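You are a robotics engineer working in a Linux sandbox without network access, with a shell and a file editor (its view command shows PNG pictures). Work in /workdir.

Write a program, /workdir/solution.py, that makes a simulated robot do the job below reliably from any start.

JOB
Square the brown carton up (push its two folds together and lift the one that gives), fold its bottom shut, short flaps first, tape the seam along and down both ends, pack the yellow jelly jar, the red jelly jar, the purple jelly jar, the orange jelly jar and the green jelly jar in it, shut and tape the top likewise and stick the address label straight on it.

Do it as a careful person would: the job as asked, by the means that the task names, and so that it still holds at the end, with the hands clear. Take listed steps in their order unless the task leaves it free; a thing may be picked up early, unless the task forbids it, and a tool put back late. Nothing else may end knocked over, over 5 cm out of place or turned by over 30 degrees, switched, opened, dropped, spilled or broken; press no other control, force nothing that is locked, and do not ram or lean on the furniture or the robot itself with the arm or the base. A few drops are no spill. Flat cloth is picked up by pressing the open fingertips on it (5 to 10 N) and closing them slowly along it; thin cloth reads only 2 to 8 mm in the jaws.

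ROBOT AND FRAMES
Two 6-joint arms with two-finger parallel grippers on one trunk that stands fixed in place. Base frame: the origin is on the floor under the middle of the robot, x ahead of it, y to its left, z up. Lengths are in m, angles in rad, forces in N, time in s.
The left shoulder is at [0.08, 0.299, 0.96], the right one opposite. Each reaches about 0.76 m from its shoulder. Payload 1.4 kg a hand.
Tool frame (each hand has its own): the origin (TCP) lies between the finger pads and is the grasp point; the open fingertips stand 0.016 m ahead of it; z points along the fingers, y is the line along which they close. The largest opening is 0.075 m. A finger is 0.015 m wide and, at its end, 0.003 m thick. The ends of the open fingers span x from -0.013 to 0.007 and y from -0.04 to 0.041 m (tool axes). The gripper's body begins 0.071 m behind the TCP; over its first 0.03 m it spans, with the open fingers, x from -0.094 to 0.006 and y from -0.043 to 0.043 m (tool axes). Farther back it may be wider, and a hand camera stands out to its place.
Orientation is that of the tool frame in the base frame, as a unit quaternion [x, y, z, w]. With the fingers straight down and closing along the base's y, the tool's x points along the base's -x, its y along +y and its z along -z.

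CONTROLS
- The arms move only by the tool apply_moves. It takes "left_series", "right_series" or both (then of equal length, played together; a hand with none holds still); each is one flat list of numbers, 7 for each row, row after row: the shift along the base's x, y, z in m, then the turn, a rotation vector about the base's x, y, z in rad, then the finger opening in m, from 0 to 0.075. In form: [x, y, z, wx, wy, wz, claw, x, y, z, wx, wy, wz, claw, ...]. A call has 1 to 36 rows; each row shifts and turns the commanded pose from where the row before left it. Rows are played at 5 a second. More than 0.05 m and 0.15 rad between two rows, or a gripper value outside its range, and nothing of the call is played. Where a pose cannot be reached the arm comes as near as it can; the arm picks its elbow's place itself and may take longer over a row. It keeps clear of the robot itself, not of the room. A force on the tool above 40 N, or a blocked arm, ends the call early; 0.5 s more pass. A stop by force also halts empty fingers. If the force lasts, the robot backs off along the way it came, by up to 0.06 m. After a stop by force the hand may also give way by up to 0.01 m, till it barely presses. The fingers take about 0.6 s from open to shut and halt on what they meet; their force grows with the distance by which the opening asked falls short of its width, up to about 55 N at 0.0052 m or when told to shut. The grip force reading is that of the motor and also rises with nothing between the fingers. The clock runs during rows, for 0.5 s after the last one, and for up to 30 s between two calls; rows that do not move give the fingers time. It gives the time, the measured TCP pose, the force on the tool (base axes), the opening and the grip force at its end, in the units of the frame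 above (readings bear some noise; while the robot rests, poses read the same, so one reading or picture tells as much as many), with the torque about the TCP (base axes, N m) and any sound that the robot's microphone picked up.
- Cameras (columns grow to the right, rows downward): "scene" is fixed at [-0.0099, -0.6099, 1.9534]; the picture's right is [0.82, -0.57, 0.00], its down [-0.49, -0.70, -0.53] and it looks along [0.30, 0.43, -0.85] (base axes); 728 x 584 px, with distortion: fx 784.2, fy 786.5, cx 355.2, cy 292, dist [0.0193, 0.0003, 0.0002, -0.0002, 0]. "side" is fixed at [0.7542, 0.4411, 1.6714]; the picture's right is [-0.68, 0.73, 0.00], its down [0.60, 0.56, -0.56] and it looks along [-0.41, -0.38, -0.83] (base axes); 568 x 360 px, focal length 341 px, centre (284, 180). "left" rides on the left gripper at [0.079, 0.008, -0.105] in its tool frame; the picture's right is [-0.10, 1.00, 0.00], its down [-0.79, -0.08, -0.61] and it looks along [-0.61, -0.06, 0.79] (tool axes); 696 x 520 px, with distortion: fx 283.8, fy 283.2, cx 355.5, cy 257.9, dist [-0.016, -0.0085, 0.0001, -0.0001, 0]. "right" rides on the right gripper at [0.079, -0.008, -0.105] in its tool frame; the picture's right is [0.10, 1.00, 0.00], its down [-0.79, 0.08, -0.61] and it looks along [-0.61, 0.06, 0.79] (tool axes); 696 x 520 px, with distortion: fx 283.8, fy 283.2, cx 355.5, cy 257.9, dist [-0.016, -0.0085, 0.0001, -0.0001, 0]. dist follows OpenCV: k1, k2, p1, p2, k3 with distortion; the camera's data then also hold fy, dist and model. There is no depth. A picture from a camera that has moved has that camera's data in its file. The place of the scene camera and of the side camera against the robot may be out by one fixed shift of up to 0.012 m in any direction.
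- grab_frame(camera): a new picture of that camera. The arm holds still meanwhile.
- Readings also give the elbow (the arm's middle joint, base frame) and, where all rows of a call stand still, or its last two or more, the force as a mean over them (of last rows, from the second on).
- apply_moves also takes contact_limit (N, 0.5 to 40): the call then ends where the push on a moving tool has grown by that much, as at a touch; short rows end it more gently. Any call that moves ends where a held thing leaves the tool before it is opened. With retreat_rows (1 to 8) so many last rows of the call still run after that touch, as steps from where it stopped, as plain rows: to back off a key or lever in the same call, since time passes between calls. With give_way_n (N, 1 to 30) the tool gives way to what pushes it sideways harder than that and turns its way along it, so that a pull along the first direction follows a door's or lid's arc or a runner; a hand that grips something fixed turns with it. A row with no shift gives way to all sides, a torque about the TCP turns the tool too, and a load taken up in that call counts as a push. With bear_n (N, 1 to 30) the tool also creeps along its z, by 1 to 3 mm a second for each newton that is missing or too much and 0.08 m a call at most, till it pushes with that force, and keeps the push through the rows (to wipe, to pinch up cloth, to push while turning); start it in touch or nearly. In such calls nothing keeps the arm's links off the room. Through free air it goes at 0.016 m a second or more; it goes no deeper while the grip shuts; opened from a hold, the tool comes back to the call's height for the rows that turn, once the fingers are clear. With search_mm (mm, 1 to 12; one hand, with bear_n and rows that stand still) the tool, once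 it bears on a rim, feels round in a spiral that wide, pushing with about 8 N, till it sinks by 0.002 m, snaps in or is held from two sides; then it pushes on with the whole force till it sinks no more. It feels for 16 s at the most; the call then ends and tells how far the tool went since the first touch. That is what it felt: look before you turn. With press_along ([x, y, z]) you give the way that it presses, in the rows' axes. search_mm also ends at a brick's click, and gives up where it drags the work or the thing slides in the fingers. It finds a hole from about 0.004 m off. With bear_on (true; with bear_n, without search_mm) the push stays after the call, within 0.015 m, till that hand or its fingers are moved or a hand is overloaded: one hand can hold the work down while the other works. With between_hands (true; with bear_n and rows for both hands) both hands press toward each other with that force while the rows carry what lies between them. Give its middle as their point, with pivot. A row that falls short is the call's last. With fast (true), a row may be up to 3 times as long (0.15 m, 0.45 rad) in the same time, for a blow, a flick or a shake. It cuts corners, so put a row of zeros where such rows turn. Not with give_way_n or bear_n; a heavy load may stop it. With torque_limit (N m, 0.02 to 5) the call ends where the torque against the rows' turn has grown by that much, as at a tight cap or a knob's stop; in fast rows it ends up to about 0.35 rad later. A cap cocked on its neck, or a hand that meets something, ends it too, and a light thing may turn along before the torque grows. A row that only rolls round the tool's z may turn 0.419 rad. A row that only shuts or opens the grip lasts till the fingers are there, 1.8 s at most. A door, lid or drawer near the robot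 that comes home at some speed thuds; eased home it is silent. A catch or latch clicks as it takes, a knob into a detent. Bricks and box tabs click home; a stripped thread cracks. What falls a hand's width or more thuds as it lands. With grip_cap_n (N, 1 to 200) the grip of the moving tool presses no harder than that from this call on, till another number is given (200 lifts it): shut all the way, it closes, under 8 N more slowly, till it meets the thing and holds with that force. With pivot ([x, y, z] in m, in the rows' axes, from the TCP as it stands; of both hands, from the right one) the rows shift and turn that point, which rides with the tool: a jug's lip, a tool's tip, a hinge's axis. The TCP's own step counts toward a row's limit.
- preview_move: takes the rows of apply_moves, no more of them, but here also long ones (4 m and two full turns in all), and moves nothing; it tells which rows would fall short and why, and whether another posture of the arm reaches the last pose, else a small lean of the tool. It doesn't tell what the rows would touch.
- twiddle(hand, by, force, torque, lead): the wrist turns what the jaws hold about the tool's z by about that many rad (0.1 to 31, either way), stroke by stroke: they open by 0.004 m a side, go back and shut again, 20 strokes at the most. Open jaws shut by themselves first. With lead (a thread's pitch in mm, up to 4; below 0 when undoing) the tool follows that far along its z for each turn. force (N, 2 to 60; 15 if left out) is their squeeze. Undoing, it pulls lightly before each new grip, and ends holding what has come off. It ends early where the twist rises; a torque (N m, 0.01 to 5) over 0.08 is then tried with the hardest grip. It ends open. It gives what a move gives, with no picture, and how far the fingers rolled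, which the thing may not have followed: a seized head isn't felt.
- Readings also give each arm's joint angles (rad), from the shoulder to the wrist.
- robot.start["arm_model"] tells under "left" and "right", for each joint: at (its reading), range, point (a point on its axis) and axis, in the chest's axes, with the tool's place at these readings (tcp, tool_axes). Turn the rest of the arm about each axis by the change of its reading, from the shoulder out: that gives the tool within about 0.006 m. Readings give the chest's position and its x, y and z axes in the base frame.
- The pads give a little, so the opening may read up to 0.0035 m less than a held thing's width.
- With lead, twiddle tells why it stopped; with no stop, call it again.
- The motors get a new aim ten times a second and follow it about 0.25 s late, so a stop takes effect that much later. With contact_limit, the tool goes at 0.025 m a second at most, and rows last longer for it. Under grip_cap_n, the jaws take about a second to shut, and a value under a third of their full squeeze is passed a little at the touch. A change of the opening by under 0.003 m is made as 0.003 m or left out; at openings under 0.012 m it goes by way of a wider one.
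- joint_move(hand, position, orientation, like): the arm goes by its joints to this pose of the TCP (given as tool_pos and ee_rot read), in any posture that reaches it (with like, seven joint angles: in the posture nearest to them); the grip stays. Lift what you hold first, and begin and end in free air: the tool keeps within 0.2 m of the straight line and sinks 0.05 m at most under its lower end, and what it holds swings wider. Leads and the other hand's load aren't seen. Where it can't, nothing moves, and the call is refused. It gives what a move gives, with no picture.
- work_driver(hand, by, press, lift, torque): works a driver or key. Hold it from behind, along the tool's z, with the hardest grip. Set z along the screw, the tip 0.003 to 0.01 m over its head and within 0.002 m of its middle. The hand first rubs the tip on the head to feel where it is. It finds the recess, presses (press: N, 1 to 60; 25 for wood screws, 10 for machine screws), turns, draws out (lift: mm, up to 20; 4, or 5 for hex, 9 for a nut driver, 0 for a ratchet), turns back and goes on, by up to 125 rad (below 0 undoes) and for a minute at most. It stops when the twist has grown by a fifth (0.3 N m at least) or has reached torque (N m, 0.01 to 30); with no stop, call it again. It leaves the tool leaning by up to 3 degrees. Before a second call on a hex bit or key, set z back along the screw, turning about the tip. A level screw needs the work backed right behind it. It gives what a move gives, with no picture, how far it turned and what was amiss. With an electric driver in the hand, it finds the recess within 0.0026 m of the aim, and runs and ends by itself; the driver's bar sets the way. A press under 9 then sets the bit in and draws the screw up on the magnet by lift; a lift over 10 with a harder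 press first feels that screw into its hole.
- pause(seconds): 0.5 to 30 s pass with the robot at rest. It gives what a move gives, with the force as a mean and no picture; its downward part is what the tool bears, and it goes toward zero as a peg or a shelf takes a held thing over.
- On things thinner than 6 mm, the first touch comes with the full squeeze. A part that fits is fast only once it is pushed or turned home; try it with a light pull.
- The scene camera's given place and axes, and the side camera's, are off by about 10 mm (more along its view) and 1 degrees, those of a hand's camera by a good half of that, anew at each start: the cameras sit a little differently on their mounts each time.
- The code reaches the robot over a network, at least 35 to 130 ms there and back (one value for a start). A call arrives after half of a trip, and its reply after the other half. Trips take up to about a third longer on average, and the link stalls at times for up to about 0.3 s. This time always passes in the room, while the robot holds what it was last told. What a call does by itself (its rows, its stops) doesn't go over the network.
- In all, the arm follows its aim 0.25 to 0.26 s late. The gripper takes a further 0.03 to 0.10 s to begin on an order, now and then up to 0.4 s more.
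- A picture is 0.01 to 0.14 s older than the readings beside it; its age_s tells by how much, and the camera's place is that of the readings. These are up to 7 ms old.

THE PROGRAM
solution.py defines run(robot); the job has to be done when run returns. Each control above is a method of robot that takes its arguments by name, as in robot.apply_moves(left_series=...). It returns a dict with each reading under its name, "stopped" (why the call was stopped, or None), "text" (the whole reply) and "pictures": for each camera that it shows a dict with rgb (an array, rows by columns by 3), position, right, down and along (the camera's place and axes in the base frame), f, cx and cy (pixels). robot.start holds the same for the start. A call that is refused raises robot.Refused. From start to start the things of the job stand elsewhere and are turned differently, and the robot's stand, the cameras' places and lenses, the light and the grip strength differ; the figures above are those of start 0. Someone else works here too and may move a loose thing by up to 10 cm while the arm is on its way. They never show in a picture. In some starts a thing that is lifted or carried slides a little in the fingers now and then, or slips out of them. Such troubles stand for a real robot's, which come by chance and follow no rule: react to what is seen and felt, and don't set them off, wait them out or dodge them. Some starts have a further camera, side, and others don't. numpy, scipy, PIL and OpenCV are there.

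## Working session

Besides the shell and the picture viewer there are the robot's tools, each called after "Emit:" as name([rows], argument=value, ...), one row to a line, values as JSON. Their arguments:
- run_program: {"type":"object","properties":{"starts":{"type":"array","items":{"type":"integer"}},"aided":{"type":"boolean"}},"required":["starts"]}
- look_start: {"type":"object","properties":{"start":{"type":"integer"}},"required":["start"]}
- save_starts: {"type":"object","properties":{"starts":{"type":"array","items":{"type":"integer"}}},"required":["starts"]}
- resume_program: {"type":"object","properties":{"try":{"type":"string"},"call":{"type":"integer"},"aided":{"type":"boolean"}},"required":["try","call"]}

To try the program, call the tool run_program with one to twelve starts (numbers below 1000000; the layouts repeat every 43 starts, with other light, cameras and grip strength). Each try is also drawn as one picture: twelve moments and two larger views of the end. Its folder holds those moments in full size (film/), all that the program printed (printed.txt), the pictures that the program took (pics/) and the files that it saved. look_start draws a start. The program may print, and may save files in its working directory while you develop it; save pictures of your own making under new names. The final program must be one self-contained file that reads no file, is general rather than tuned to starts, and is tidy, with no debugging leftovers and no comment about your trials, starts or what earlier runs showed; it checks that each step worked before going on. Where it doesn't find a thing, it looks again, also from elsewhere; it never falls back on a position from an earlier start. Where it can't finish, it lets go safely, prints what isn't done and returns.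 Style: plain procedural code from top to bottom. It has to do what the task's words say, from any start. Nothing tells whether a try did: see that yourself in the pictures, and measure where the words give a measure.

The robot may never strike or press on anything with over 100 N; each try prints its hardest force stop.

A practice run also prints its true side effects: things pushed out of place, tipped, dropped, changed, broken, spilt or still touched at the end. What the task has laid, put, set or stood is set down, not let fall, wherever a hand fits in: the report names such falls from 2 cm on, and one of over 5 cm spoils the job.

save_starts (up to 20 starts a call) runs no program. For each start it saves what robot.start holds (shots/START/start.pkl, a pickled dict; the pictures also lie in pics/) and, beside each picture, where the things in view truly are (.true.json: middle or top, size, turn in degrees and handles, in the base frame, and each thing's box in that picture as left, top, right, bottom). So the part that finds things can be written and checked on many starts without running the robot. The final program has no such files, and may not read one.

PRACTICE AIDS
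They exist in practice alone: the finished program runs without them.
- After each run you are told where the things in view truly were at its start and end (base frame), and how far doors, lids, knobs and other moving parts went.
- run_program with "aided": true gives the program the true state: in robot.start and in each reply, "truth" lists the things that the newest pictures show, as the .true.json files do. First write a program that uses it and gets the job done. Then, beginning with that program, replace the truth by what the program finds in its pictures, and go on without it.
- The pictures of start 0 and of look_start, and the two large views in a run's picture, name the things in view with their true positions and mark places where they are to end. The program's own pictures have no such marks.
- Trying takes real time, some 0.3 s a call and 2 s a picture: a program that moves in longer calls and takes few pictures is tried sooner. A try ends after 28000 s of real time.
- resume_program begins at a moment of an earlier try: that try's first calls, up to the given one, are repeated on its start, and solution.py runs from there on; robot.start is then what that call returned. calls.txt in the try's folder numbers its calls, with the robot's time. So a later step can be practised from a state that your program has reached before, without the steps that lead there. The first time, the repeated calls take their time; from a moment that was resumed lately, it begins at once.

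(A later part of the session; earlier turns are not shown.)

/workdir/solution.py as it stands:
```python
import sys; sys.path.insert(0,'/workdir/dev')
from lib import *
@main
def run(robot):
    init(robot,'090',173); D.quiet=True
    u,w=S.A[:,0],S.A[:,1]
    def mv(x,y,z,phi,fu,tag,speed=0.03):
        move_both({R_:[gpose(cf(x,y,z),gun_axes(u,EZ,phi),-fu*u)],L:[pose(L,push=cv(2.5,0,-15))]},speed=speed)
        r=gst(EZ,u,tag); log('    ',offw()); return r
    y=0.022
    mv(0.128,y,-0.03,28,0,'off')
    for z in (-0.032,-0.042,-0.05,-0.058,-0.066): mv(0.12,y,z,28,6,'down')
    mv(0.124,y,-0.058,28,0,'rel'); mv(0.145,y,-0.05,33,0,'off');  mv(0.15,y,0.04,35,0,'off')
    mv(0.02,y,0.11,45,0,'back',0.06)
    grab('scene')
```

```bash
cd /workdir; cat dev/geo.py; cat dev/t.py; cat dev/search3.py | head -80
```

```text
import sys; sys.path.insert(0,'/workdir/dev')
from lib import *
from scipy.spatial import cKDTree
from PIL import ImageDraw
if not hasattr(S,'errors'): S.errors={h:np.zeros(12) for h in HANDS}
def boxpts(lo,hi,step=0.012):
    g=[np.linspace(a,b,max(2,int(abs(b-a)/step)+1)) for a,b in zip(lo,hi)]
    P=np.stack(np.meshgrid(*g),-1).reshape(-1,3); return P[(np.isclose(P,lo)|np.isclose(P,hi)).any(1)]
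def cyl(a,b,r,step=0.02):
    a,b=np.array(a,float),np.array(b,float); z=unit(b-a); x=unit(np.cross(z,[0.3,0.5,0.8])); y=np.cross(z,x); n=max(2,int(np.linalg.norm(b-a)/step)+1)
    t=np.linspace(0,2*np.pi,11)[:-1]; ring=np.cos(t)[:,None]*x+np.sin(t)[:,None]*y
    return np.vstack([c+r*ring for c in np.linspace(a,b,n)]+[a,b])
_F={}
def fingers(o):
    o=round(o,3)
    if o not in _F:
        P=[]
        for s in (-1,1):
            for t in np.linspace(0,1,9):
                z=0.016-0.058*t; x0=-0.007-0.083*t; w=0.003+0.028*t
                for x in np.linspace(x0,0.008,2+int(8*t)): P+=[(x,s*o/2,z),(x,s*(o/2+w),z)]
                P+=[(x0,s*(o+w)/2,z),(0.008,s*(o+w)/2,z)]
        _F[o]=np.array(P)
    return _F[o]
BODY=np.vstack([boxpts((-0.094,-0.045,-0.07),(0.006,0.045,-0.042)),cyl((-0.044,0,-0.07),(-0.044,0,-0.2),0.033),boxpts((0,-0.008,-0.118),(0.07,0.008,-0.105)),boxpts((0.065,-0.025,-0.13),(0.105,0.025,-0.095))])
def hand_pts(p,R,o): return np.vstack([fingers(o),BODY])@R.T+p
def arm_pts(h,p,R):
    q=inverse(h,p,R)[0]; A=rot_z(q[0]); s=ARM_BASE[h]+A[:,0]*SHOULDER; A=A@rot_y(q[1]); e=s+A[:,2]*UPPER_ARM; A=A@rot_y(q[2]-np.pi/2); w=e+A@FOREARM; e2=e+A[:,2]*0.06
    B=A@rot_y(q[3]); c=w+B[:,0]*WRIST
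    return np.vstack([cyl(s,e,0.035),cyl(e2,w,0.03),cyl(e,e2,0.04),cyl(w-B[:,1]*0.04,w+B[:,1]*0.04,0.033),cyl(c,c+B[:,2]*0.1,0.033),cyl(w+B[:,2]*0.06,c+B[:,2]*0.06,0.02)])
def allpts(h,p,R,o): return np.vstack([hand_pts(p,R,o),arm_pts(h,p,R)])
def body_gap(P):
    d=np.maximum(np.c_[P[:,0]-0.15,abs(P[:,1])-0.41,P[:,2]-0.86],0); return np.linalg.norm(d,axis=1).min()
def gap(P,Q): return cKDTree(P).query(Q)[0].min()
GUN=np.vstack([cyl((0,0,-0.026),(0,0,0.026),0.011,0.01),cyl((-0.104,0.056,-0.026),(-0.104,0.056,0.026),0.051),boxpts((-0.28,0.014,-0.012),(-0.16,0.034,0.022)),boxpts((-0.016,0.005,-0.026),(0.002,0.03,0.026)),[(a,b,-0.029) for a in np.linspace(-0.16,0,14) for b in (-a*0.09-0.006,-a*0.3+0.006)]])
def gun_pts(p,G): return GUN@G.T+p
# carton frame: u long, w across (front wall at -w), z from the rim that is worked on (up = out of the opening)
def plates(short=(0,0),long=(0,0),theta=90,below=0.101):
    out={}; c,s=np.cos(rad(theta)),np.sin(rad(theta)); e=vec(c,s,0)
    for k,sg in enumerate((-1,1)):
        m=vec(sg*0.11,0,0); n=sg*vec(s,-c,0); a=rad(short[k]); f=np.cos(a)*EZ-np.sin(a)*n
        out['ws%d'%k]=(m+n*0.00175-EZ*below/2,e*0.075,EZ*below/2); out['s%d'%k]=(m+n*0.00175-EZ*0.004+f*0.038,e*0.072,f*0.038)
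        m=e*0.075*sg; n=sg*EY; a=rad(long[k]); f=np.cos(a)*EZ-np.sin(a)*n
        out['wl%d'%k]=(m+n*0.00175-EZ*below/2,EX*0.11,EZ*below/2); out['l%d'%k]=(m+n*0.00175+f*0.038,EX*0.107,f*0.038)
    return out
def place(pl,c,yaw): A=rot_z(rad(yaw)); return {k:(c+A@m,A@a,A@b) for k,(m,a,b) in pl.items()}
def plate_gap(P,pl):
    m,a,b=pl; la,lb=np.linalg.norm(a),np.linalg.norm(b); X=(P-m)@np.column_stack([a/la,b/lb,np.cross(a/la,b/lb)])
    return np.linalg.norm(np.maximum(abs(X)-[la,lb,0.00175],0),axis=1).min()
def draw(scenes,sc=900):
    rows=[]
    for clouds,pls in scenes:
        ims=[]
        for ax,c in (((-EY,-EX),(0,-0.33)),((-EY,-EZ),(0,-0.97)),((EX,-EZ),(0.36,-0.97))):
            im=Image.new('RGB',(560,440),'white'); d=ImageDraw.Draw(im); f=lambda P:(np.array(P)@np.array(ax).T-c)*sc+[280,220]
            d.line([tuple(x) for x in f([(0.3,-0.6,T),(0.3,0.6,T),(0.7,0.6,T)])],'green'); d.line([tuple(x) for x in f([(0.15,-0.41,0.8),(0.15,-0.41,0.86),(0.15,0.41,0.86),(0,0.41,0.86)])],'gray')
            for m,a,b in pls.values(): d.polygon([tuple(x) for x in f([m+a+b,m+a-b,m-a-b,m-a+b])],outline='brown')
            for P,col in zip(clouds,('blue','red','orange')):
                for x,y in f(P): d.rectangle((x,y,x+1,y+1),fill=col)
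            ims.append(np.array(im))
        rows.append(np.hstack(ims))
    Image.fromarray(np.vstack(rows)).save('/workdir/v/m.png')
import sys; sys.path.insert(0,'/workdir/dev')
from lib import *
def load(run,n):
    f=open(glob.glob(f'/workdir/runs/{run}*')[0]+'/hist.pkl','rb'); H={}
    try:
        while 1: k,v=pickle.load(f); H[k]=v
    except EOFError: pass
    vars(S).update(pickle.loads(H[n]))
import sys; sys.path.insert(0,'/workdir/dev')
from geo import *
def res(h,p,R):
    q,st=inverse(h,p,R); return min((q-JOINT_LOW).min(),(JOINT_HIGH-q).min(),8*st-0.1)
def grip(back,t): return vec(-back,0.024,0.005),tool_axes(vec(np.sin(rad(t)),0,np.cos(rad(t))),EX)
def sc(g,p,G): return res(L,p+G@g[0],G@g[1])
if __name__=='__main__':
  for tilt in (10,25,35):
    g=grip(0.21,tilt)
    for az in (-120,-128,-136):
      d=azv(az); line=f't{tilt} az{az}: '
      for cx,cy in ((0.43,0.045),(0.47,0.045),(0.47,0),(0.5,0.0),(0.5,0.06)):
        m=[]
        for H in (0.18,0.107):
          c=vec(cx,cy,T+H)
          m.append([max((min(sc(g,c-d*0.125-EZ*z,gun_axes(d,EZ,f)) for z in (0,0.045)),f) for f in (102,110,120,130)),
                    max((sc(g,c+EZ*0.011,gun_axes(d,EZ,f)),f) for f in (50,70,90,110)),
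                    max((min(sc(g,c+d*0.125-EZ*z,gun_axes(d,EZ,f)) for z in (0,0.045)),f) for f in (15,25,33))])
        line+=f' ({cx},{cy}) '+' '.join('%.2f/%d'%min(a,b) for a,b in zip(*m))+' |'
      print(line)
```

```bash
cd /workdir && for r in 020 030 032 036 038 042 043 045 049 050 051; do echo "=== $r"; cat runs/${r}_*/solution.py | grep -v '^import\|^from\|^sys' | cut -c1-260; done
```

```text
=== 020
@main
def run(robot):
    init(robot)
    RL=pointing(0,33,-90); RR=pointing(90,42,-90)
    move_both({L:[pose(L,vec(0.30,0.12,0.88),RL,0.0)],R_:[pose(R_,vec(0.33,-0.22,0.88),RR,0.0)]})
    move_both({L:[pose(L,tip([0.308,0.07,T+0.008],RL))],R_:[pose(R_,tip([0.335,-0.19,T+0.005],RR))]},speed=0.1); settle(L,R_)
    go(L,tip([0.325,0.07,T+0.008],RL),speed=0.02)
    go(L,tip([0.325,0.07,T+0.004],RL),speed=0.02); go(L,push=vec(3,0,-20)); grab(L)
    go(R_,tip([0.335,-0.168,T+0.003],RR),speed=0.02)
    move_both({R_:[pose(R_,push=vec(0,8,-2))],L:[pose(L,push=vec(3,-4,-20))]})
    for a in (6,12,20,30,40,50):
        go(R_,tip([0.335,-0.021-0.145*np.cos(rad(a)),T-0.003+0.145*np.sin(rad(a))],RR),push=vec(0,8,0),speed=0.03)
    grab('side'); grab(L); grab(R_)
    go(R_,push=NO_PUSH)
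    shift(R_,[0,-0.06,0],speed=0.03);  grab('side'); show([L])
=== 030
@main
def run(robot):
    init(robot,'020',15)
    RR=S.aim[R_][1]; D.quiet=True
    def arc(a,f): go(R_,tip([0.335,-0.021-0.145*np.cos(rad(a)),T-0.006+0.145*np.sin(rad(a))],RR),push=vec(0,f,0),speed=0.08)
    for a in (65,80,95,105,115): arc(a,5)
    for a,f in ((100,2),(85,0),(70,0),(50,0)): arc(a,f)
    D.quiet=False
    go(R_,vec(0.33,-0.22,0.87))
    RR=pointing(70,78,90); RL=pointing(-50,55,-90)
    go(L,push=NO_PUSH); shift(L,vec(-0.01,0,0.01))
    move_both({R_:[pose(R_,vec(0.36,-0.22,0.88),pointing(60,60,0)),pose(R_,tip([0.36,-0.18,T+0.07],RR),RR)],L:[pose(L,tip([0.31,0.09,T+0.015],RL),RL)]})
    go(L,tip([0.335,0.08,T+0.008],RL),speed=0.05); go(L,tip([0.335,0.08,T+0.004],RL),push=vec(0,-3,-18)); grab('side')
    for a in (40,55,70,85,92):
        go(R_,tip([0.368,-0.03-0.11*np.cos(rad(a)),T+0.11*np.sin(rad(a))],RR),push=vec(0,3.5,0),speed=0.05)
    grab('side'); grab('scene'); grab(R_); grab(L)
=== 032
@main
def run(robot):
    init(robot,'030',27)
    G=pointing(40,90,90); R=rot_y(rad(30))@G; p=vec(0.337,-0.04,T+0.1115)
    move_both({L:[pose(L,vec(0.285,0.07,0.775)),pose(L,vec(0.26,0.15,0.82)),pose(L,vec(0.27,0.28,0.93))],R_:[pose(R_,vec(0.29,-0.25,0.93))]})
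    move_both({L:swing(L,pose(L,vec(0.33,0.25,0.98),pointing(-40,35,0),0.075)),R_:swing(R_,pose(R_,vec(0.28,-0.16,0.91),R,0.05))}); go(R_,p-R[:,2]*0.05)
    go(R_,p,speed=0.08); grab(R_)
    move(R_,pose(R_,p+vec(0,0,0.01),claw=0.0),pose(R_,p+vec(0,0,0.025),claw=0.0),speed=0.03); grab('side')
    path=[]
    for k,(a,x,z) in enumerate(((35,0.38,0.235),(50,0.41,0.27),(70,0.45,0.28),(90,0.48,0.27))):
        path.append(pose(R_,vec(x,-0.04,T+z),rot_z(rad(-10*k))@rot_y(rad(a))@G))
    move(R_,*path,speed=0.1); grab('side')
    A=rot_z(rad(-40)); c=vec(0.43,0,T)
    go(R_,c+A@vec(0.077,-0.019,0.245),A@rot_y(rad(90))@G,speed=0.08)
    go(R_,c+A@vec(0.077,-0.019,0.232),speed=0.03); grab('side'); grab('scene'); grab(L)
    log([t for t in S.reply['truth'] if 'carton' in t['name'] and 'now' not in t])
=== 036
@main
def run(robot):
    init(robot,'032',38)
    S.c=vec(0.425,0.003,T+0.177); S.A=rot_z(rad(-132))
    R=cR(0,25,90)
    def sq(th,s=0.06,off=0.008,f=0): a=rad(th); return tp(L,-0.11-s*np.cos(a)-off*np.sin(a),0.075-s*np.sin(a)+off*np.cos(a),0.05,R,0.0,S.A@vec(np.sin(a),-np.cos(a),0)*f)
    move(L,*swing(L,sq(52,off=0.06)))
    move(L,sq(55,f=1),sq(75,f=3),sq(90,f=4),speed=0.05)
    for b in (30,60,90): move(L,flap(L,'l',b-15,0.055,0.018,R),flap(L,'l',b,0.055,0.018,R),speed=0.05); log(inf(L))
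    u,w,z=inf(L); move(L,tp(L,u,w,-0.002,R,push=-5*EZ)); log(inf(L))
    go(R_,claw=0.03); p,Q=S.aim[R_][:2]; go(R_,p+EZ*0.012-Q[:,2]*0.01,speed=0.05); shift(R_,-Q[:,2]*0.05); grab('side')
    retruth()
    Q=cR(90,50,0)
    move(R_,tp(R_,0.15,0.03,0.12,Q,0.0),tp(R_,0.15,0.0,0.06,Q,0.0))
    go(R_,claw=0.0)
    move(R_,flap(R_,'r',0,0.055,0,Q,0,off=0.02))
    for b in (30,60,100): move(R_,flap(R_,'r',b-15,0.05,0,Q),flap(R_,'r',b,0.045,0,Q),speed=0.05); log(inf(R_))
    grab('side'); grab(R_); grab(L)
=== 038
@main
def run(robot):
    init(robot,'036',48)
    retruth()
    R=cR(0,25,90)
    move(L,tp(L,-0.07,0.02,0.012,R,push=-1*EZ),tp(L,-0.085,0.0,0.008,cR(0,25,45),push=-2*EZ),tp(L,-0.092,0.0,0.004,cR(0,25,0),push=-3*EZ),tp(L,-0.092,0.0,-0.003,cR(0,25,0),push=-8*EZ),speed=0.03); log(inf(L))
    retruth()
    Q=cR(90,50,0)
    move(R_,tp(R_,0.15,0.03,0.12,Q,0.0),tp(R_,0.15,0.0,0.06,Q,0.0))
    move(R_,flap(R_,'r',0,0.062,0,Q,0,off=0.02))
    for b in (15,30,60,100): move(R_,flap(R_,'r',b-15,0.062,0,Q,f=3),flap(R_,'r',b,0.06 if b<70 else 0.045,0,Q,f=3),speed=0.05); log(inf(R_))
    grab('side'); grab(R_); grab(L)
=== 042
@main
def run(robot):
    init(robot,'038',55)
    retruth()
    Q=cR(90,55,0); R=cR(0,25,0)
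    move(R_,flap(R_,'r',55,0.04,0,Q,f=0,off=0.015),flap(R_,'r',55,0.028,0,Q,f=0,off=0.012),flap(R_,'r',80,0.028,0,Q,f=4),flap(R_,'r',100,0.028,0,Q,f=7),speed=0.03); log(inf(R_))
    move(L,flap(L,'l',50,0.04,0,R,f=0,off=0.02),tp(L,-0.085,-0.015,0.06,R),speed=0.05)
    retruth()
    sh=(0.039,0,0)
    move(L,flap(L,'l',45,0.068,-0.015,R,f=0,off=0.02,claw=0.075,shift=sh),speed=0.05)
    for b in (70,97): move(L,flap(L,'l',b-15,0.068,-0.015,R,f=1,shift=sh),flap(L,'l',b,0.07,-0.015,R,f=2,shift=sh),speed=0.04); log(inf(L))
    move(L,tp(L,0,-0.015,-0.012,R,push=-5*EZ))
    move(R_,tp(R_,0.10,0,0.02,Q,push=0*EZ),tp(R_,0.13,0,0.04,Q),speed=0.05); log(inf(L)); grab('side'); grab(R_)
    retruth()
    move(R_,tp(R_,0.14,0.02,0.09,Q),tp(R_,0.14,0.115,0.09,Q),tp(R_,0.09,0.115,0.07,Q),flap(R_,'b',-8,0.055,0.09,Q,f=0,off=0.02),speed=0.1)
    for b,o in ((10,0.014),(25,0.01),(50,0.006),(80,0.006)): move(R_,flap(R_,'b',b-8,0.055,0.09,Q,f=3,fr=3*np.cos(rad(b)),off=o),flap(R_,'b',b,0.055,0.09,Q,f=4,fr=3*np.cos(rad(b)),off=o),speed=0.04); log(inf(R_))
    grab('side')
=== 043
@main
def run(robot):
    init(robot,'042',56)
    Q=cR(90,55,0); R=cR(0,25,0); W=-0.028
    move(L,flap(L,'l',50,0.04,0,R,f=0,off=0.02),tp(L,-0.085,-0.015,0.06,R),speed=0.05)
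    sh=(0.039,0,0)
    move(L,flap(L,'l',45,0.068,W,R,f=0,off=0.02,claw=0.075,shift=sh),speed=0.05)
    for b in (70,90): move(L,flap(L,'l',b-15,0.068,W,R,f=1,shift=sh),flap(L,'l',b,0.07,W,R,f=2,shift=sh),speed=0.04)
    move(L,tp(L,0,W,-0.005,R,push=-4*EZ))
    move(R_,tp(R_,0.10,0,0.02,Q),tp(R_,0.13,0,0.04,Q),speed=0.05); both()
    retruth(); U=0.075
    move(R_,tp(R_,0.14,0.02,0.09,Q),tp(R_,0.14,0.12,0.09,Q),tp(R_,U,0.115,0.07,Q),flap(R_,'b',-8,0.06,U,Q,f=0,off=0.02),speed=0.1)
    for b,o in ((10,0.012),(25,0.009),(40,0.006),(55,0.006)):
        move_both({R_:[flap(R_,'b',a,0.062,U,Q,f=3.5,fr=1.5,off=o) for a in (b-8,b)],L:[tp(L,0,W,-0.005,R,push=cv(0,2.5*np.cos(rad(b)),-4))]},speed=0.04); both()
    grab('side')
    move_both({R_:[flap(R_,'b',a,0.06,U,Q,f=4,fr=4*np.cos(rad(a))) for a in (58,75,90)],L:[tp(L,0,W,0.01,R),tp(L,0,W-0.02,0.05,R),tp(L,0,W-0.04,0.10,R)]},speed=0.04); both()
    grab('side')
=== 045
@main
def run(robot):
    init(robot,'043',62)
    retruth()
    Q=cR(90,70,0); R=cR(0,25,0); W=-0.028
    g=pose(R_,cf(0.088,0.078,0.052),Q,0.04,NO_PUSH)
    move(R_,tp(R_,0.15,0.02,0.06,Q,0.04),pose(R_,g[0]-Q[:,2]*0.06,Q,0.04),g,speed=0.08); grab(R_)
    go(R_,claw=0.0); move(R_,pose(R_)); g=pose(R_,*where(R_)); both()
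    u=S.A[:,0]
    for b in (15,30,45,60):
        move(R_,about(g,cf(0,0.075,0),u*rad(b),np.r_[-2*EZ,u*(0.35-0.1*np.sin(rad(b)))]),speed=0.04); both()
    grab('side')
    move(L,tp(L,0,W,0.01,R),tp(L,0,W-0.02,0.05,R),tp(L,0,W-0.04,0.10,R),speed=0.05); both()
    grab('side'); grab(L)
=== 049
@main
def run(robot):
    init(robot,'045',69)
    U=-0.01; u=S.A[:,0]; R=cR(0,25,0); W=-0.028
    hold=S.aim[R_]
    move(L,tp(L,0,W,0.01,R),tp(L,0,W-0.02,0.05,R),tp(L,0,W-0.04,0.10,R),speed=0.05); both()
    R=cR(0,22,-90)
    move(L,straddle(L,U,-0.095,0.105,0.075,R),straddle(L,U,-0.095,0.058,0.075,R),speed=0.1); settle(L); both()
    for b,f,t,o in ((0,1,20,.075),(10,4,18,.075),(20,5.5,16,.075),(30,6,14,.075),(40,6,12,.075),(48,6,10,.075)):
        out=cv(0,-np.cos(rad(b)),np.sin(rad(b))); F=-out*f
        w=straddle(L,U,*arc(b,0.058),o,cR(0,t,-90),F)
        Fh=F*[1,1,0]; lever=cf(U,*arc(b))-(hold[0]+hold[1]@TIP)
        pr=hold[3]+np.r_[-Fh,-np.cross(lever*[1,1,0],Fh)]
        move_both({L:[w],R_:[pose(R_,push=pr)]},speed=0.04)
    both(); grab('side')
    def roof(b,t,f,r=0.056):
        wn,z=arc(b,r); return straddle(L,U,wn,z,-2*wn,cR(0,t,-90),cv(0,0,-f))
    move_both({L:[roof(50,7,8)],R_:[pose(R_,push=NO_PUSH)]},speed=0.04); both()
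    go(R_,claw=0.014); shift(R_,cv(0.05,0,0.012),speed=0.06); both()
    for b,t,f in ((60,5,10),(70,4,12),(80,3,13),(90,3,14)):
        move(L,roof(b,t,f),speed=0.04); both()
    shift(R_,cv(0.03,0,0.05)); 
    grab('side')
=== 050
@main
def run(robot):
    init(robot,'049',78)
    U=-0.01; u=S.A[:,0]
    move_both({L:[tp(L,U,0,0.042,cR(0,7,-90),0.075,cv(0,1.5,-12))],R_:[pose(R_,push=NO_PUSH)]},speed=0.04); both()
    go(R_,claw=0.014); shift(R_,cv(0.05,0,0.012),speed=0.06); both()
    o=0.075
    for z,t,f in ((0.035,5,14),(0.025,4,15),(0.015,3,16),(0.005,3,16),(0.004,3,16)):
        zm=inf(L)[2]; o=min(o,2*(0.075-np.sqrt(max(0.05**2-(zm-0.004)**2,0))))
        move(L,tp(L,U,0,z,cR(0,t,-90),o,cv(0,0,-f)),speed=0.04); both()
    shift(R_,cv(0.03,0,0.05)); 
    grab('side')
=== 051
@main
def run(robot):
    init(robot,'050',87)
    move(L,tp(L,-0.01,0,0.03,cR(0,5,-90),0.06,cv(0,0,-6)),tp(L,-0.01,0,0.065,cR(0,9,-90),0.075),tp(L,-0.08,0,0.065,cR(0,9,-90),0.075),speed=0.06); settle(L); both()
    roof(-0.08); both()
    getgun(); u=S.A[:,0]
    G=gun_axes(EZ,u,40)
    move(R_,*swing(R_,gpose(cf(0.19,0,-0.03),G))); settle(R_); gcf(); grab('side'); grab(R_); grab(L)
```

View /workdir/start0/pics/000_scene.png

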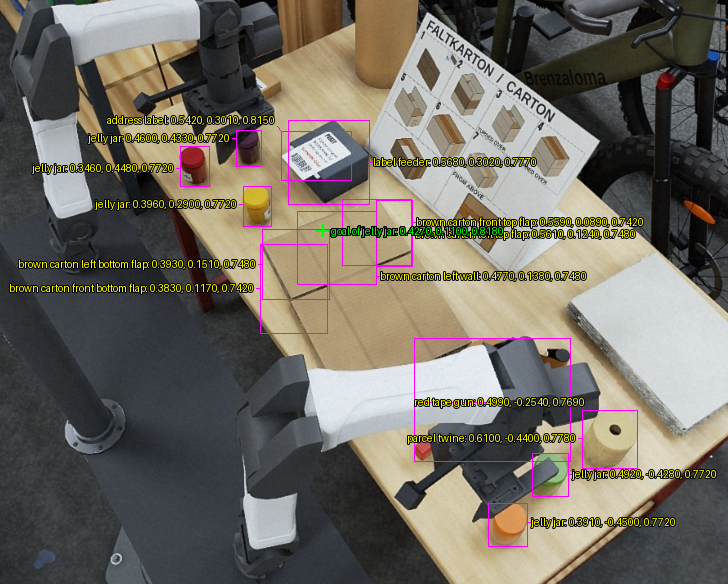

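```bash
cd /workdir && for r in 075 084 085 086 088 090 091; do echo "=== $r"; cat runs/${r}_*/solution.py | grep -v '^import\|^from\|^sys' | cut -c1-240; done; tail -22 runs/075*/log.txt | cut -c1-200; cat dev/search2.py | head -40
```

```text
=== 075
@main
def run(robot):
    init(robot,'066',131); D.quiet=True
    u,w=S.A[:,0],S.A[:,1]
    gp=lambda x,z,phi,f=0: gpose(cf(x,0,z),gun_axes(EZ,u,phi),-f*u)
    move(R_,gp(0.08,0.04,40),gp(0.142,0.03,42),gp(0.142,-0.04,42),speed=0.06); gst(u,EZ)
    for phi in (42,33,25,17):
        move(R_,gp(0.145,-0.04,phi),speed=0.05); settle(R_)
        move(R_,gp(0.126,-0.04,phi),gp(0.126,-0.04,phi,4),speed=0.03); a=gst(u,EZ,'press')
        move(R_,gp(0.126,-0.025,phi,4),speed=0.03); a|=gst(u,EZ,'fwd')
        move(R_,gp(0.126,-0.012,phi,4),speed=0.03); a|=gst(u,EZ,'fwd')
        move(R_,gp(0.126,-0.012,phi),gp(0.145,-0.012,phi),speed=0.05); a|=gst(u,EZ,'off')
        if a: break
    grab('scene')
=== 084
@main
def run(robot):
    init(robot,'078',145); D.quiet=True
    u,w=S.A[:,0],S.A[:,1]
    gp=lambda x,z,phi,fu=0,fz=0: gpose(cf(x,0,z),gun_axes(u,EZ,phi),-fu*u-fz*EZ)
    def mv(x,z,phi,fu,fz,tag):
        move_both({R_:[gp(x,z,phi,fu,fz)],L:[pose(L,push=cv(fu*0.5,0,-15))]},speed=0.03); gst(EZ,u,tag)
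        return S.A.T@(gwhere()[0]-S.c)
    mv(0.03,0.025,50,0,0,'lift')
    d=vec(0,0.05,0); S.c=S.c+d
    move_both({R_:[gp(0.03,0.025,50)],L:[pose(L,S.aim[L][0]+d,push=vec(0,5,-13))]},speed=0.03); go(L,push=cv(0,0,-14))
    if S.reply['truth']: grab('scene'); retruth()
    u=S.A[:,0]; mv(0.06,0.025,46,0,0,'skip'); mv(0.06,0.013,46,0,4,'press')
    for x in (0.075,0.09,0.105,0.115,0.122,0.128,0.134,0.14):
        q=mv(x,0.013,40,0,4,'fwd')
        if q[2]<0.005: break
    mv(0.124,-0.015,35,0,0,'wall')
    mv(0.122,-0.015,35,7,0,'f')
    for z in (-0.006,0,0.005):
        if mv(0.122,z,35,7,0,'up')[2]>-0.003: break
    for z in (-0.02,-0.035,-0.05):
        mv(0.122,z,35,7,0,'down')
    grab('scene')
=== 085
@main
def run(robot):
    init(robot,'084',161); D.quiet=True
    u,w=S.A[:,0],S.A[:,1]
    gp=lambda x,z,phi,fu=0,fz=0: gpose(cf(x,0,z),gun_axes(u,EZ,phi),-fu*u-fz*EZ)
    def mv(x,z,phi,fu,fz,tag):
        move_both({R_:[gp(x,z,phi,fu,fz)],L:[pose(L,push=cv(fu*0.5,0,-15))]},speed=0.03); gst(EZ,u,tag)
        return S.A.T@(gwhere()[0]-S.c)
    mv(0.122,-0.07,35,7,0,'down')
    for phi in (25,15,5): mv(0.122,-0.06,phi,7,0,'phi')
    mv(0.122,-0.04,5,7,0,'up'); mv(0.122,-0.07,5,7,0,'down')
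    mv(0.124,-0.06,10,0,0,'rel'); mv(0.15,-0.03,25,0,0,'off'); mv(0.15,0.04,35,0,0,'off')
    grab('scene')
    mv(0.06,0.05,45,0,0,'back')
    mv(0.0,0.14,45,0,0,'back')
    grab('scene')
=== 086
@main
def run(robot):
    init(robot,'066',136); D.quiet=True
    u,w=S.A[:,0],S.A[:,1]
    gp=lambda x,y,z,phi,f=0: gpose(cf(x,y,z),gun_axes(EZ,u,phi),-f*u)
    move(R_,gp(0.15,0,-0.03,28),gp(0.15,0.0,0.035,38),gp(0.07,0,0.06,42),speed=0.05); gst(u,EZ)
    grab('scene')
=== 088
@main
def run(robot):
    init(robot,'087',161); D.quiet=True
    u,w=S.A[:,0],S.A[:,1]
    def mv(x,z,phi,fu,yaw,tag):
        move_both({R_:[gpose(cf(x,0,z),rot_z(rad(yaw))@gun_axes(u,EZ,phi),-fu*u)],L:[pose(L,push=cv(fu*0.5,0,-15))]},speed=0.03)
        G=gwhere()[1]; r=gst(EZ,u,tag); log('     gun yaw',round(np.degrees(np.arctan2(G[1,2],G[0,2]))-90-2.1,1),tsum()[:200],tgun()); return r
    grab('scene')
    for yaw in (0,3,6,9,0,-3,-6):
        if mv(0.122,-0.065,28,5,yaw,'yaw%d'%yaw): break
    grab('scene')
=== 090
@main
def run(robot):
    init(robot,'087',161); D.quiet=True
    u,w=S.A[:,0],S.A[:,1]
    def mv(x,y,z,phi,fu,tag,speed=0.03):
        move_both({R_:[gpose(cf(x,y,z),gun_axes(u,EZ,phi),-fu*u)],L:[pose(L,push=cv(2.5,0,-15))]},speed=speed)
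        r=gst(EZ,u,tag); log('    ',offw()); return r
    grab('scene')
    for y in (0.004,0.008,0.012,0.016,0.02,0.024):
        mv(0.128,y,-0.058,28,0,'off')
        if mv(0.122,y,-0.06,28,3,'tap'): break
    for z in (-0.07,-0.08): mv(0.122,y,z,28,3,'down')
    grab('scene')
=== 091
@main
def run(robot):
    init(robot,'090',173); D.quiet=True
    u,w=S.A[:,0],S.A[:,1]
    def mv(x,y,z,phi,fu,tag,speed=0.03):
        move_both({R_:[gpose(cf(x,y,z),gun_axes(u,EZ,phi),-fu*u)],L:[pose(L,push=cv(2.5,0,-15))]},speed=speed)
        r=gst(EZ,u,tag); log('    ',offw()); return r
    y=0.022
    mv(0.128,y,-0.03,28,0,'off')
    for z in (-0.032,-0.042,-0.05,-0.058,-0.066): mv(0.12,y,z,28,6,'down')
    mv(0.124,y,-0.058,28,0,'rel'); mv(0.145,y,-0.05,33,0,'off');  mv(0.15,y,0.04,35,0,'off')
    mv(0.02,y,0.11,45,0,'back',0.06)
    grab('scene')
132  [ 0.148  0.004 -0.036] phi 40 skew 0.6 F [-0.  0. -4.] 
136 press [ 0.127 -0.009 -0.048] phi 41 skew 1.2 F [ 4.  3. -6.] 
137 fwd [ 0.125 -0.008 -0.032] phi 42 skew 0.4 F [ 3. -0. -6.] 
138 fwd [ 0.108 -0.009  0.001] phi 47 skew 0.2 F [-0.  0. -4.] 
139 off [ 0.13  -0.005 -0.006] phi 46 skew -0.2 F [-4.  2. -4.] 
143 press [ 0.125 -0.005 -0.046] phi 33 skew 0.3 F [ 5.  2. -5.] 
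144 fwd [ 0.125 -0.004 -0.033] phi 33 skew -0.1 F [ 5.  0. -5.] 
145 fwd [ 0.116 -0.01  -0.023] phi 35 skew -0.3 F [ 6.  5. -8.] rip
146 off [ 0.127 -0.005 -0.009] phi 37 skew -0.6 F [-3.  2. -5.] 
import sys; sys.path.insert(0,'/workdir/dev')
from lib import *
S.errors={h:np.zeros(12) for h in HANDS}
def res(h,p,R):
    q,st=inverse(h,p,R); return min((q-JOINT_LOW).min(),(JOINT_HIGH-q).min(),8*st-0.1)
def sc(g,p,G):
    P,R=p+G@g[0],G@g[1]; r=res(R_,P,R); cam=P+R@vec(0.09,0,-0.11); w=P-R@WRIST_TO_TCP
    return min(r,4*(np.hypot(*(cam-ARM_BASE[R_])[:2])-0.12),4*(np.hypot(*(P-ARM_BASE[R_])[:2])-0.18),4*(min(cam[2],w[2])-0.80))
flip=int(sys.argv[1])
for tilt in eval(sys.argv[2]):
  g=(vec(-0.19,0.025,0),pointing(0,tilt,180*flip))
  for mode in ('up','down'):
    line=f'tilt {tilt} {mode}: '
    for az in range(0,360,15):
      n=azv(az); best=[]
      for cx in (0.42,0.46,0.50):
        for cy in (-0.12,-0.06,0,0.06,0.12):
          m=[]
          for H in (0.18,0.107):
            e=vec(cx,cy,T+H)+n*0.125
            if mode=='up': o=[(min(sc(g,e-EZ*0.045,gun_axes(EZ,n,f)),sc(g,e,gun_axes(EZ,n,f))),f) for f in (12,25,40,60,80)]
            else: o=[(min(sc(g,e-EZ*0.045,gun_axes(-EZ,n,f)),sc(g,e,gun_axes(-EZ,n,f))),f) for f in (65,80,95,110,122)]
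            m.append(max(o))
          best.append((round(min(m)[0],2),cx,cy,m[0][1],m[1][1]))
      b=max(best); k=sum(x[0]>0.15 for x in best)
      if k: line+=f'\n    n{az}: {k} {b[0]:.2f} {b[1:]}'
    print(line)
```

```bash
cd /workdir && time python3 dev/search2.py 0 "(25,45)" 2>&1 | cut -c1-120; for r in 076 077 078; do echo "=== $r"; cat runs/${r}_*/solution.py | grep -v '^import\|^from\|^sys' | cut -c1-240; done
```

```text
tilt 25 up: 
    n225: 7 0.37 (0.5, -0.06, 25, 12)
    n240: 9 0.41 (0.5, 0.12, 40, 40)
tilt 25 down: 
    n105: 1 0.16 (0.5, -0.12, 95, 95)
    n120: 7 0.16 (0.5, 0, 95, 95)
    n135: 9 0.16 (0.5, 0.12, 95, 95)
    n150: 3 0.16 (0.5, 0.12, 95, 95)
    n195: 2 0.22 (0.5, 0.06, 122, 122)
    n210: 4 0.33 (0.5, 0.12, 122, 122)
    n225: 1 0.20 (0.42, 0.12, 122, 122)
tilt 45 up: 
    n210: 2 0.18 (0.5, -0.12, 25, 25)
    n225: 11 0.52 (0.5, 0.12, 40, 40)
    n240: 9 0.54 (0.46, 0.12, 25, 25)
tilt 45 down: 
    n150: 4 0.18 (0.5, 0.12, 95, 95)
    n165: 1 0.17 (0.42, 0.12, 95, 95)
    n210: 3 0.34 (0.5, 0.12, 122, 122)
    n225: 4 0.38 (0.5, 0.12, 122, 122)
=== 076
@main
def run(robot):
    init(robot,'065',128); D.quiet=True
    u,w=S.A[:,0],S.A[:,1]
    move(R_,gpose(cf(0.1,0.15,0.05),gun_axes(-u,EZ,128)))
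    R=cR(-70,35,0)
    move(L,*swing(L,tp(L,-0.09,-0.14,-0.02,R,0.0)),tp(L,-0.09,-0.11,-0.12,R,0.0))
    move(L,tp(L,-0.09,-0.08,-0.12,R),tp(L,-0.08,-0.03,-0.12,R),tp(L,-0.06,0.012,-0.12,R),speed=0.04)
    move(L,tp(L,-0.09,-0.06,-0.12,R),tp(L,-0.11,-0.09,0.03,R),speed=0.1)
    grab('scene'); D.quiet=False; shift(L,EZ*0.01); retruth(); log(S.c)
=== 077
@main
def run(robot):
    init(robot,'076',134); D.quiet=True
    u,w=S.A[:,0],S.A[:,1]
    gp=lambda x,z,phi,fu=0,fz=0: gpose(cf(x,0,z),gun_axes(u,EZ,phi),-fu*u-fz*EZ)
    move(R_,*swing(R_,gp(0.03,0.05,45)),speed=0.1)
    R=cR(0,35,90)
    move(L,*swing(L,tp(L,-0.085,-0.03,0.06,R,0.04)),tp(L,-0.085,0,0.03,R,0.04))
    move(L,tp(L,-0.085,0,0.006,R),tp(L,-0.085,0,0.004,R,0.04,cv(0,0,-12)),speed=0.05)
    move(R_,gp(0.0,0.03,52),speed=0.05); settle(R_)
    move(R_,gp(0,0.013,52),gp(0,0.013,52,0,4),speed=0.03); gst(EZ,u,'press')
    for x,phi in ((0.03,52),(0.06,45),(0.085,40),(0.105,33)):
        move(R_,gp(x,0.013,phi,0,4),speed=0.03); gst(EZ,u,'fwd')
    move(R_,gp(0.117,0.011,36),gp(0.127,-0.002,35),gp(0.128,-0.015,32),speed=0.03); gst(EZ,u,'over'); grab('scene')
    move(R_,gp(0.124,-0.015,30,3),speed=0.03); gst(EZ,u,'wall')
    for z in (-0.03,-0.045):
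        move(R_,gp(0.124,z,30,3),speed=0.03); gst(EZ,u,'down')
    for phi in (40,48):
        move(R_,gp(0.124,-0.045,phi,3),speed=0.03); gst(EZ,u,'tilt')
    move(R_,gp(0.124,-0.045,45),gp(0.14,-0.045,40),speed=0.03); gst(EZ,u,'off')
    move(R_,gp(0.135,-0.02,40),gp(0.125,0.0,40),gp(0.11,0.02,40),gp(0.03,0.06,40),speed=0.06); gst(EZ,u,'away')
    grab('scene')
=== 078
@main
def run(robot):
    init(robot,'076',134); D.quiet=True
    u,w=S.A[:,0],S.A[:,1]
    gp=lambda x,z,phi,fu=0,fz=0: gpose(cf(x,0,z),gun_axes(u,EZ,phi),-fu*u-fz*EZ)
    move(R_,gpose(gwhere()[0]+vec(-0.03,0,0.09),gun_axes(azv(54),EZ,150)),speed=0.1)
    path=swing(R_,gp(0.03,0.13,25)); log('!',[round(float((w[0]-w[1]@S.grip[1].T@S.grip[0])[2]),2) for w in path])
    move(R_,*path,gp(0.03,0.05,45),speed=0.1); retruth() if S.reply['truth'] else 0
    R=cR(0,35,90)
    move(L,*swing(L,tp(L,-0.085,-0.03,0.06,R,0.04)),tp(L,-0.085,0,0.03,R,0.04))
    move(L,tp(L,-0.085,0,0.006,R),tp(L,-0.085,0,0.004,R,0.04,cv(0,0,-12)),speed=0.05)
    move(R_,gp(0.0,0.03,52),speed=0.05); settle(R_)
    move(R_,gp(0,0.013,52),gp(0,0.013,52,0,4),speed=0.03); gst(EZ,u,'press')
    for x,phi in ((0.03,52),(0.06,45),(0.085,40),(0.105,33)):
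        move(R_,gp(x,0.013,phi,0,4),speed=0.03); gst(EZ,u,'fwd')
    move(R_,gp(0.117,0.011,36),gp(0.127,-0.002,35),gp(0.128,-0.015,32),speed=0.03); gst(EZ,u,'over'); grab('scene')
    move(R_,gp(0.124,-0.015,30,3),speed=0.03); gst(EZ,u,'wall')
    for z in (-0.03,-0.045):
        move(R_,gp(0.124,z,30,3),speed=0.03); gst(EZ,u,'down')
    for phi in (40,48):
        move(R_,gp(0.124,-0.045,phi,3),speed=0.03); gst(EZ,u,'tilt')
    move(R_,gp(0.124,-0.045,45),gp(0.14,-0.045,40),speed=0.03); gst(EZ,u,'off')
    move(R_,gp(0.135,-0.02,40),gp(0.125,0.0,40),gp(0.11,0.02,40),gp(0.03,0.06,40),speed=0.06); gst(EZ,u,'away')
    grab('scene')
real	0m8.984s
user	0m8.770s
sys	0m0.140s
```

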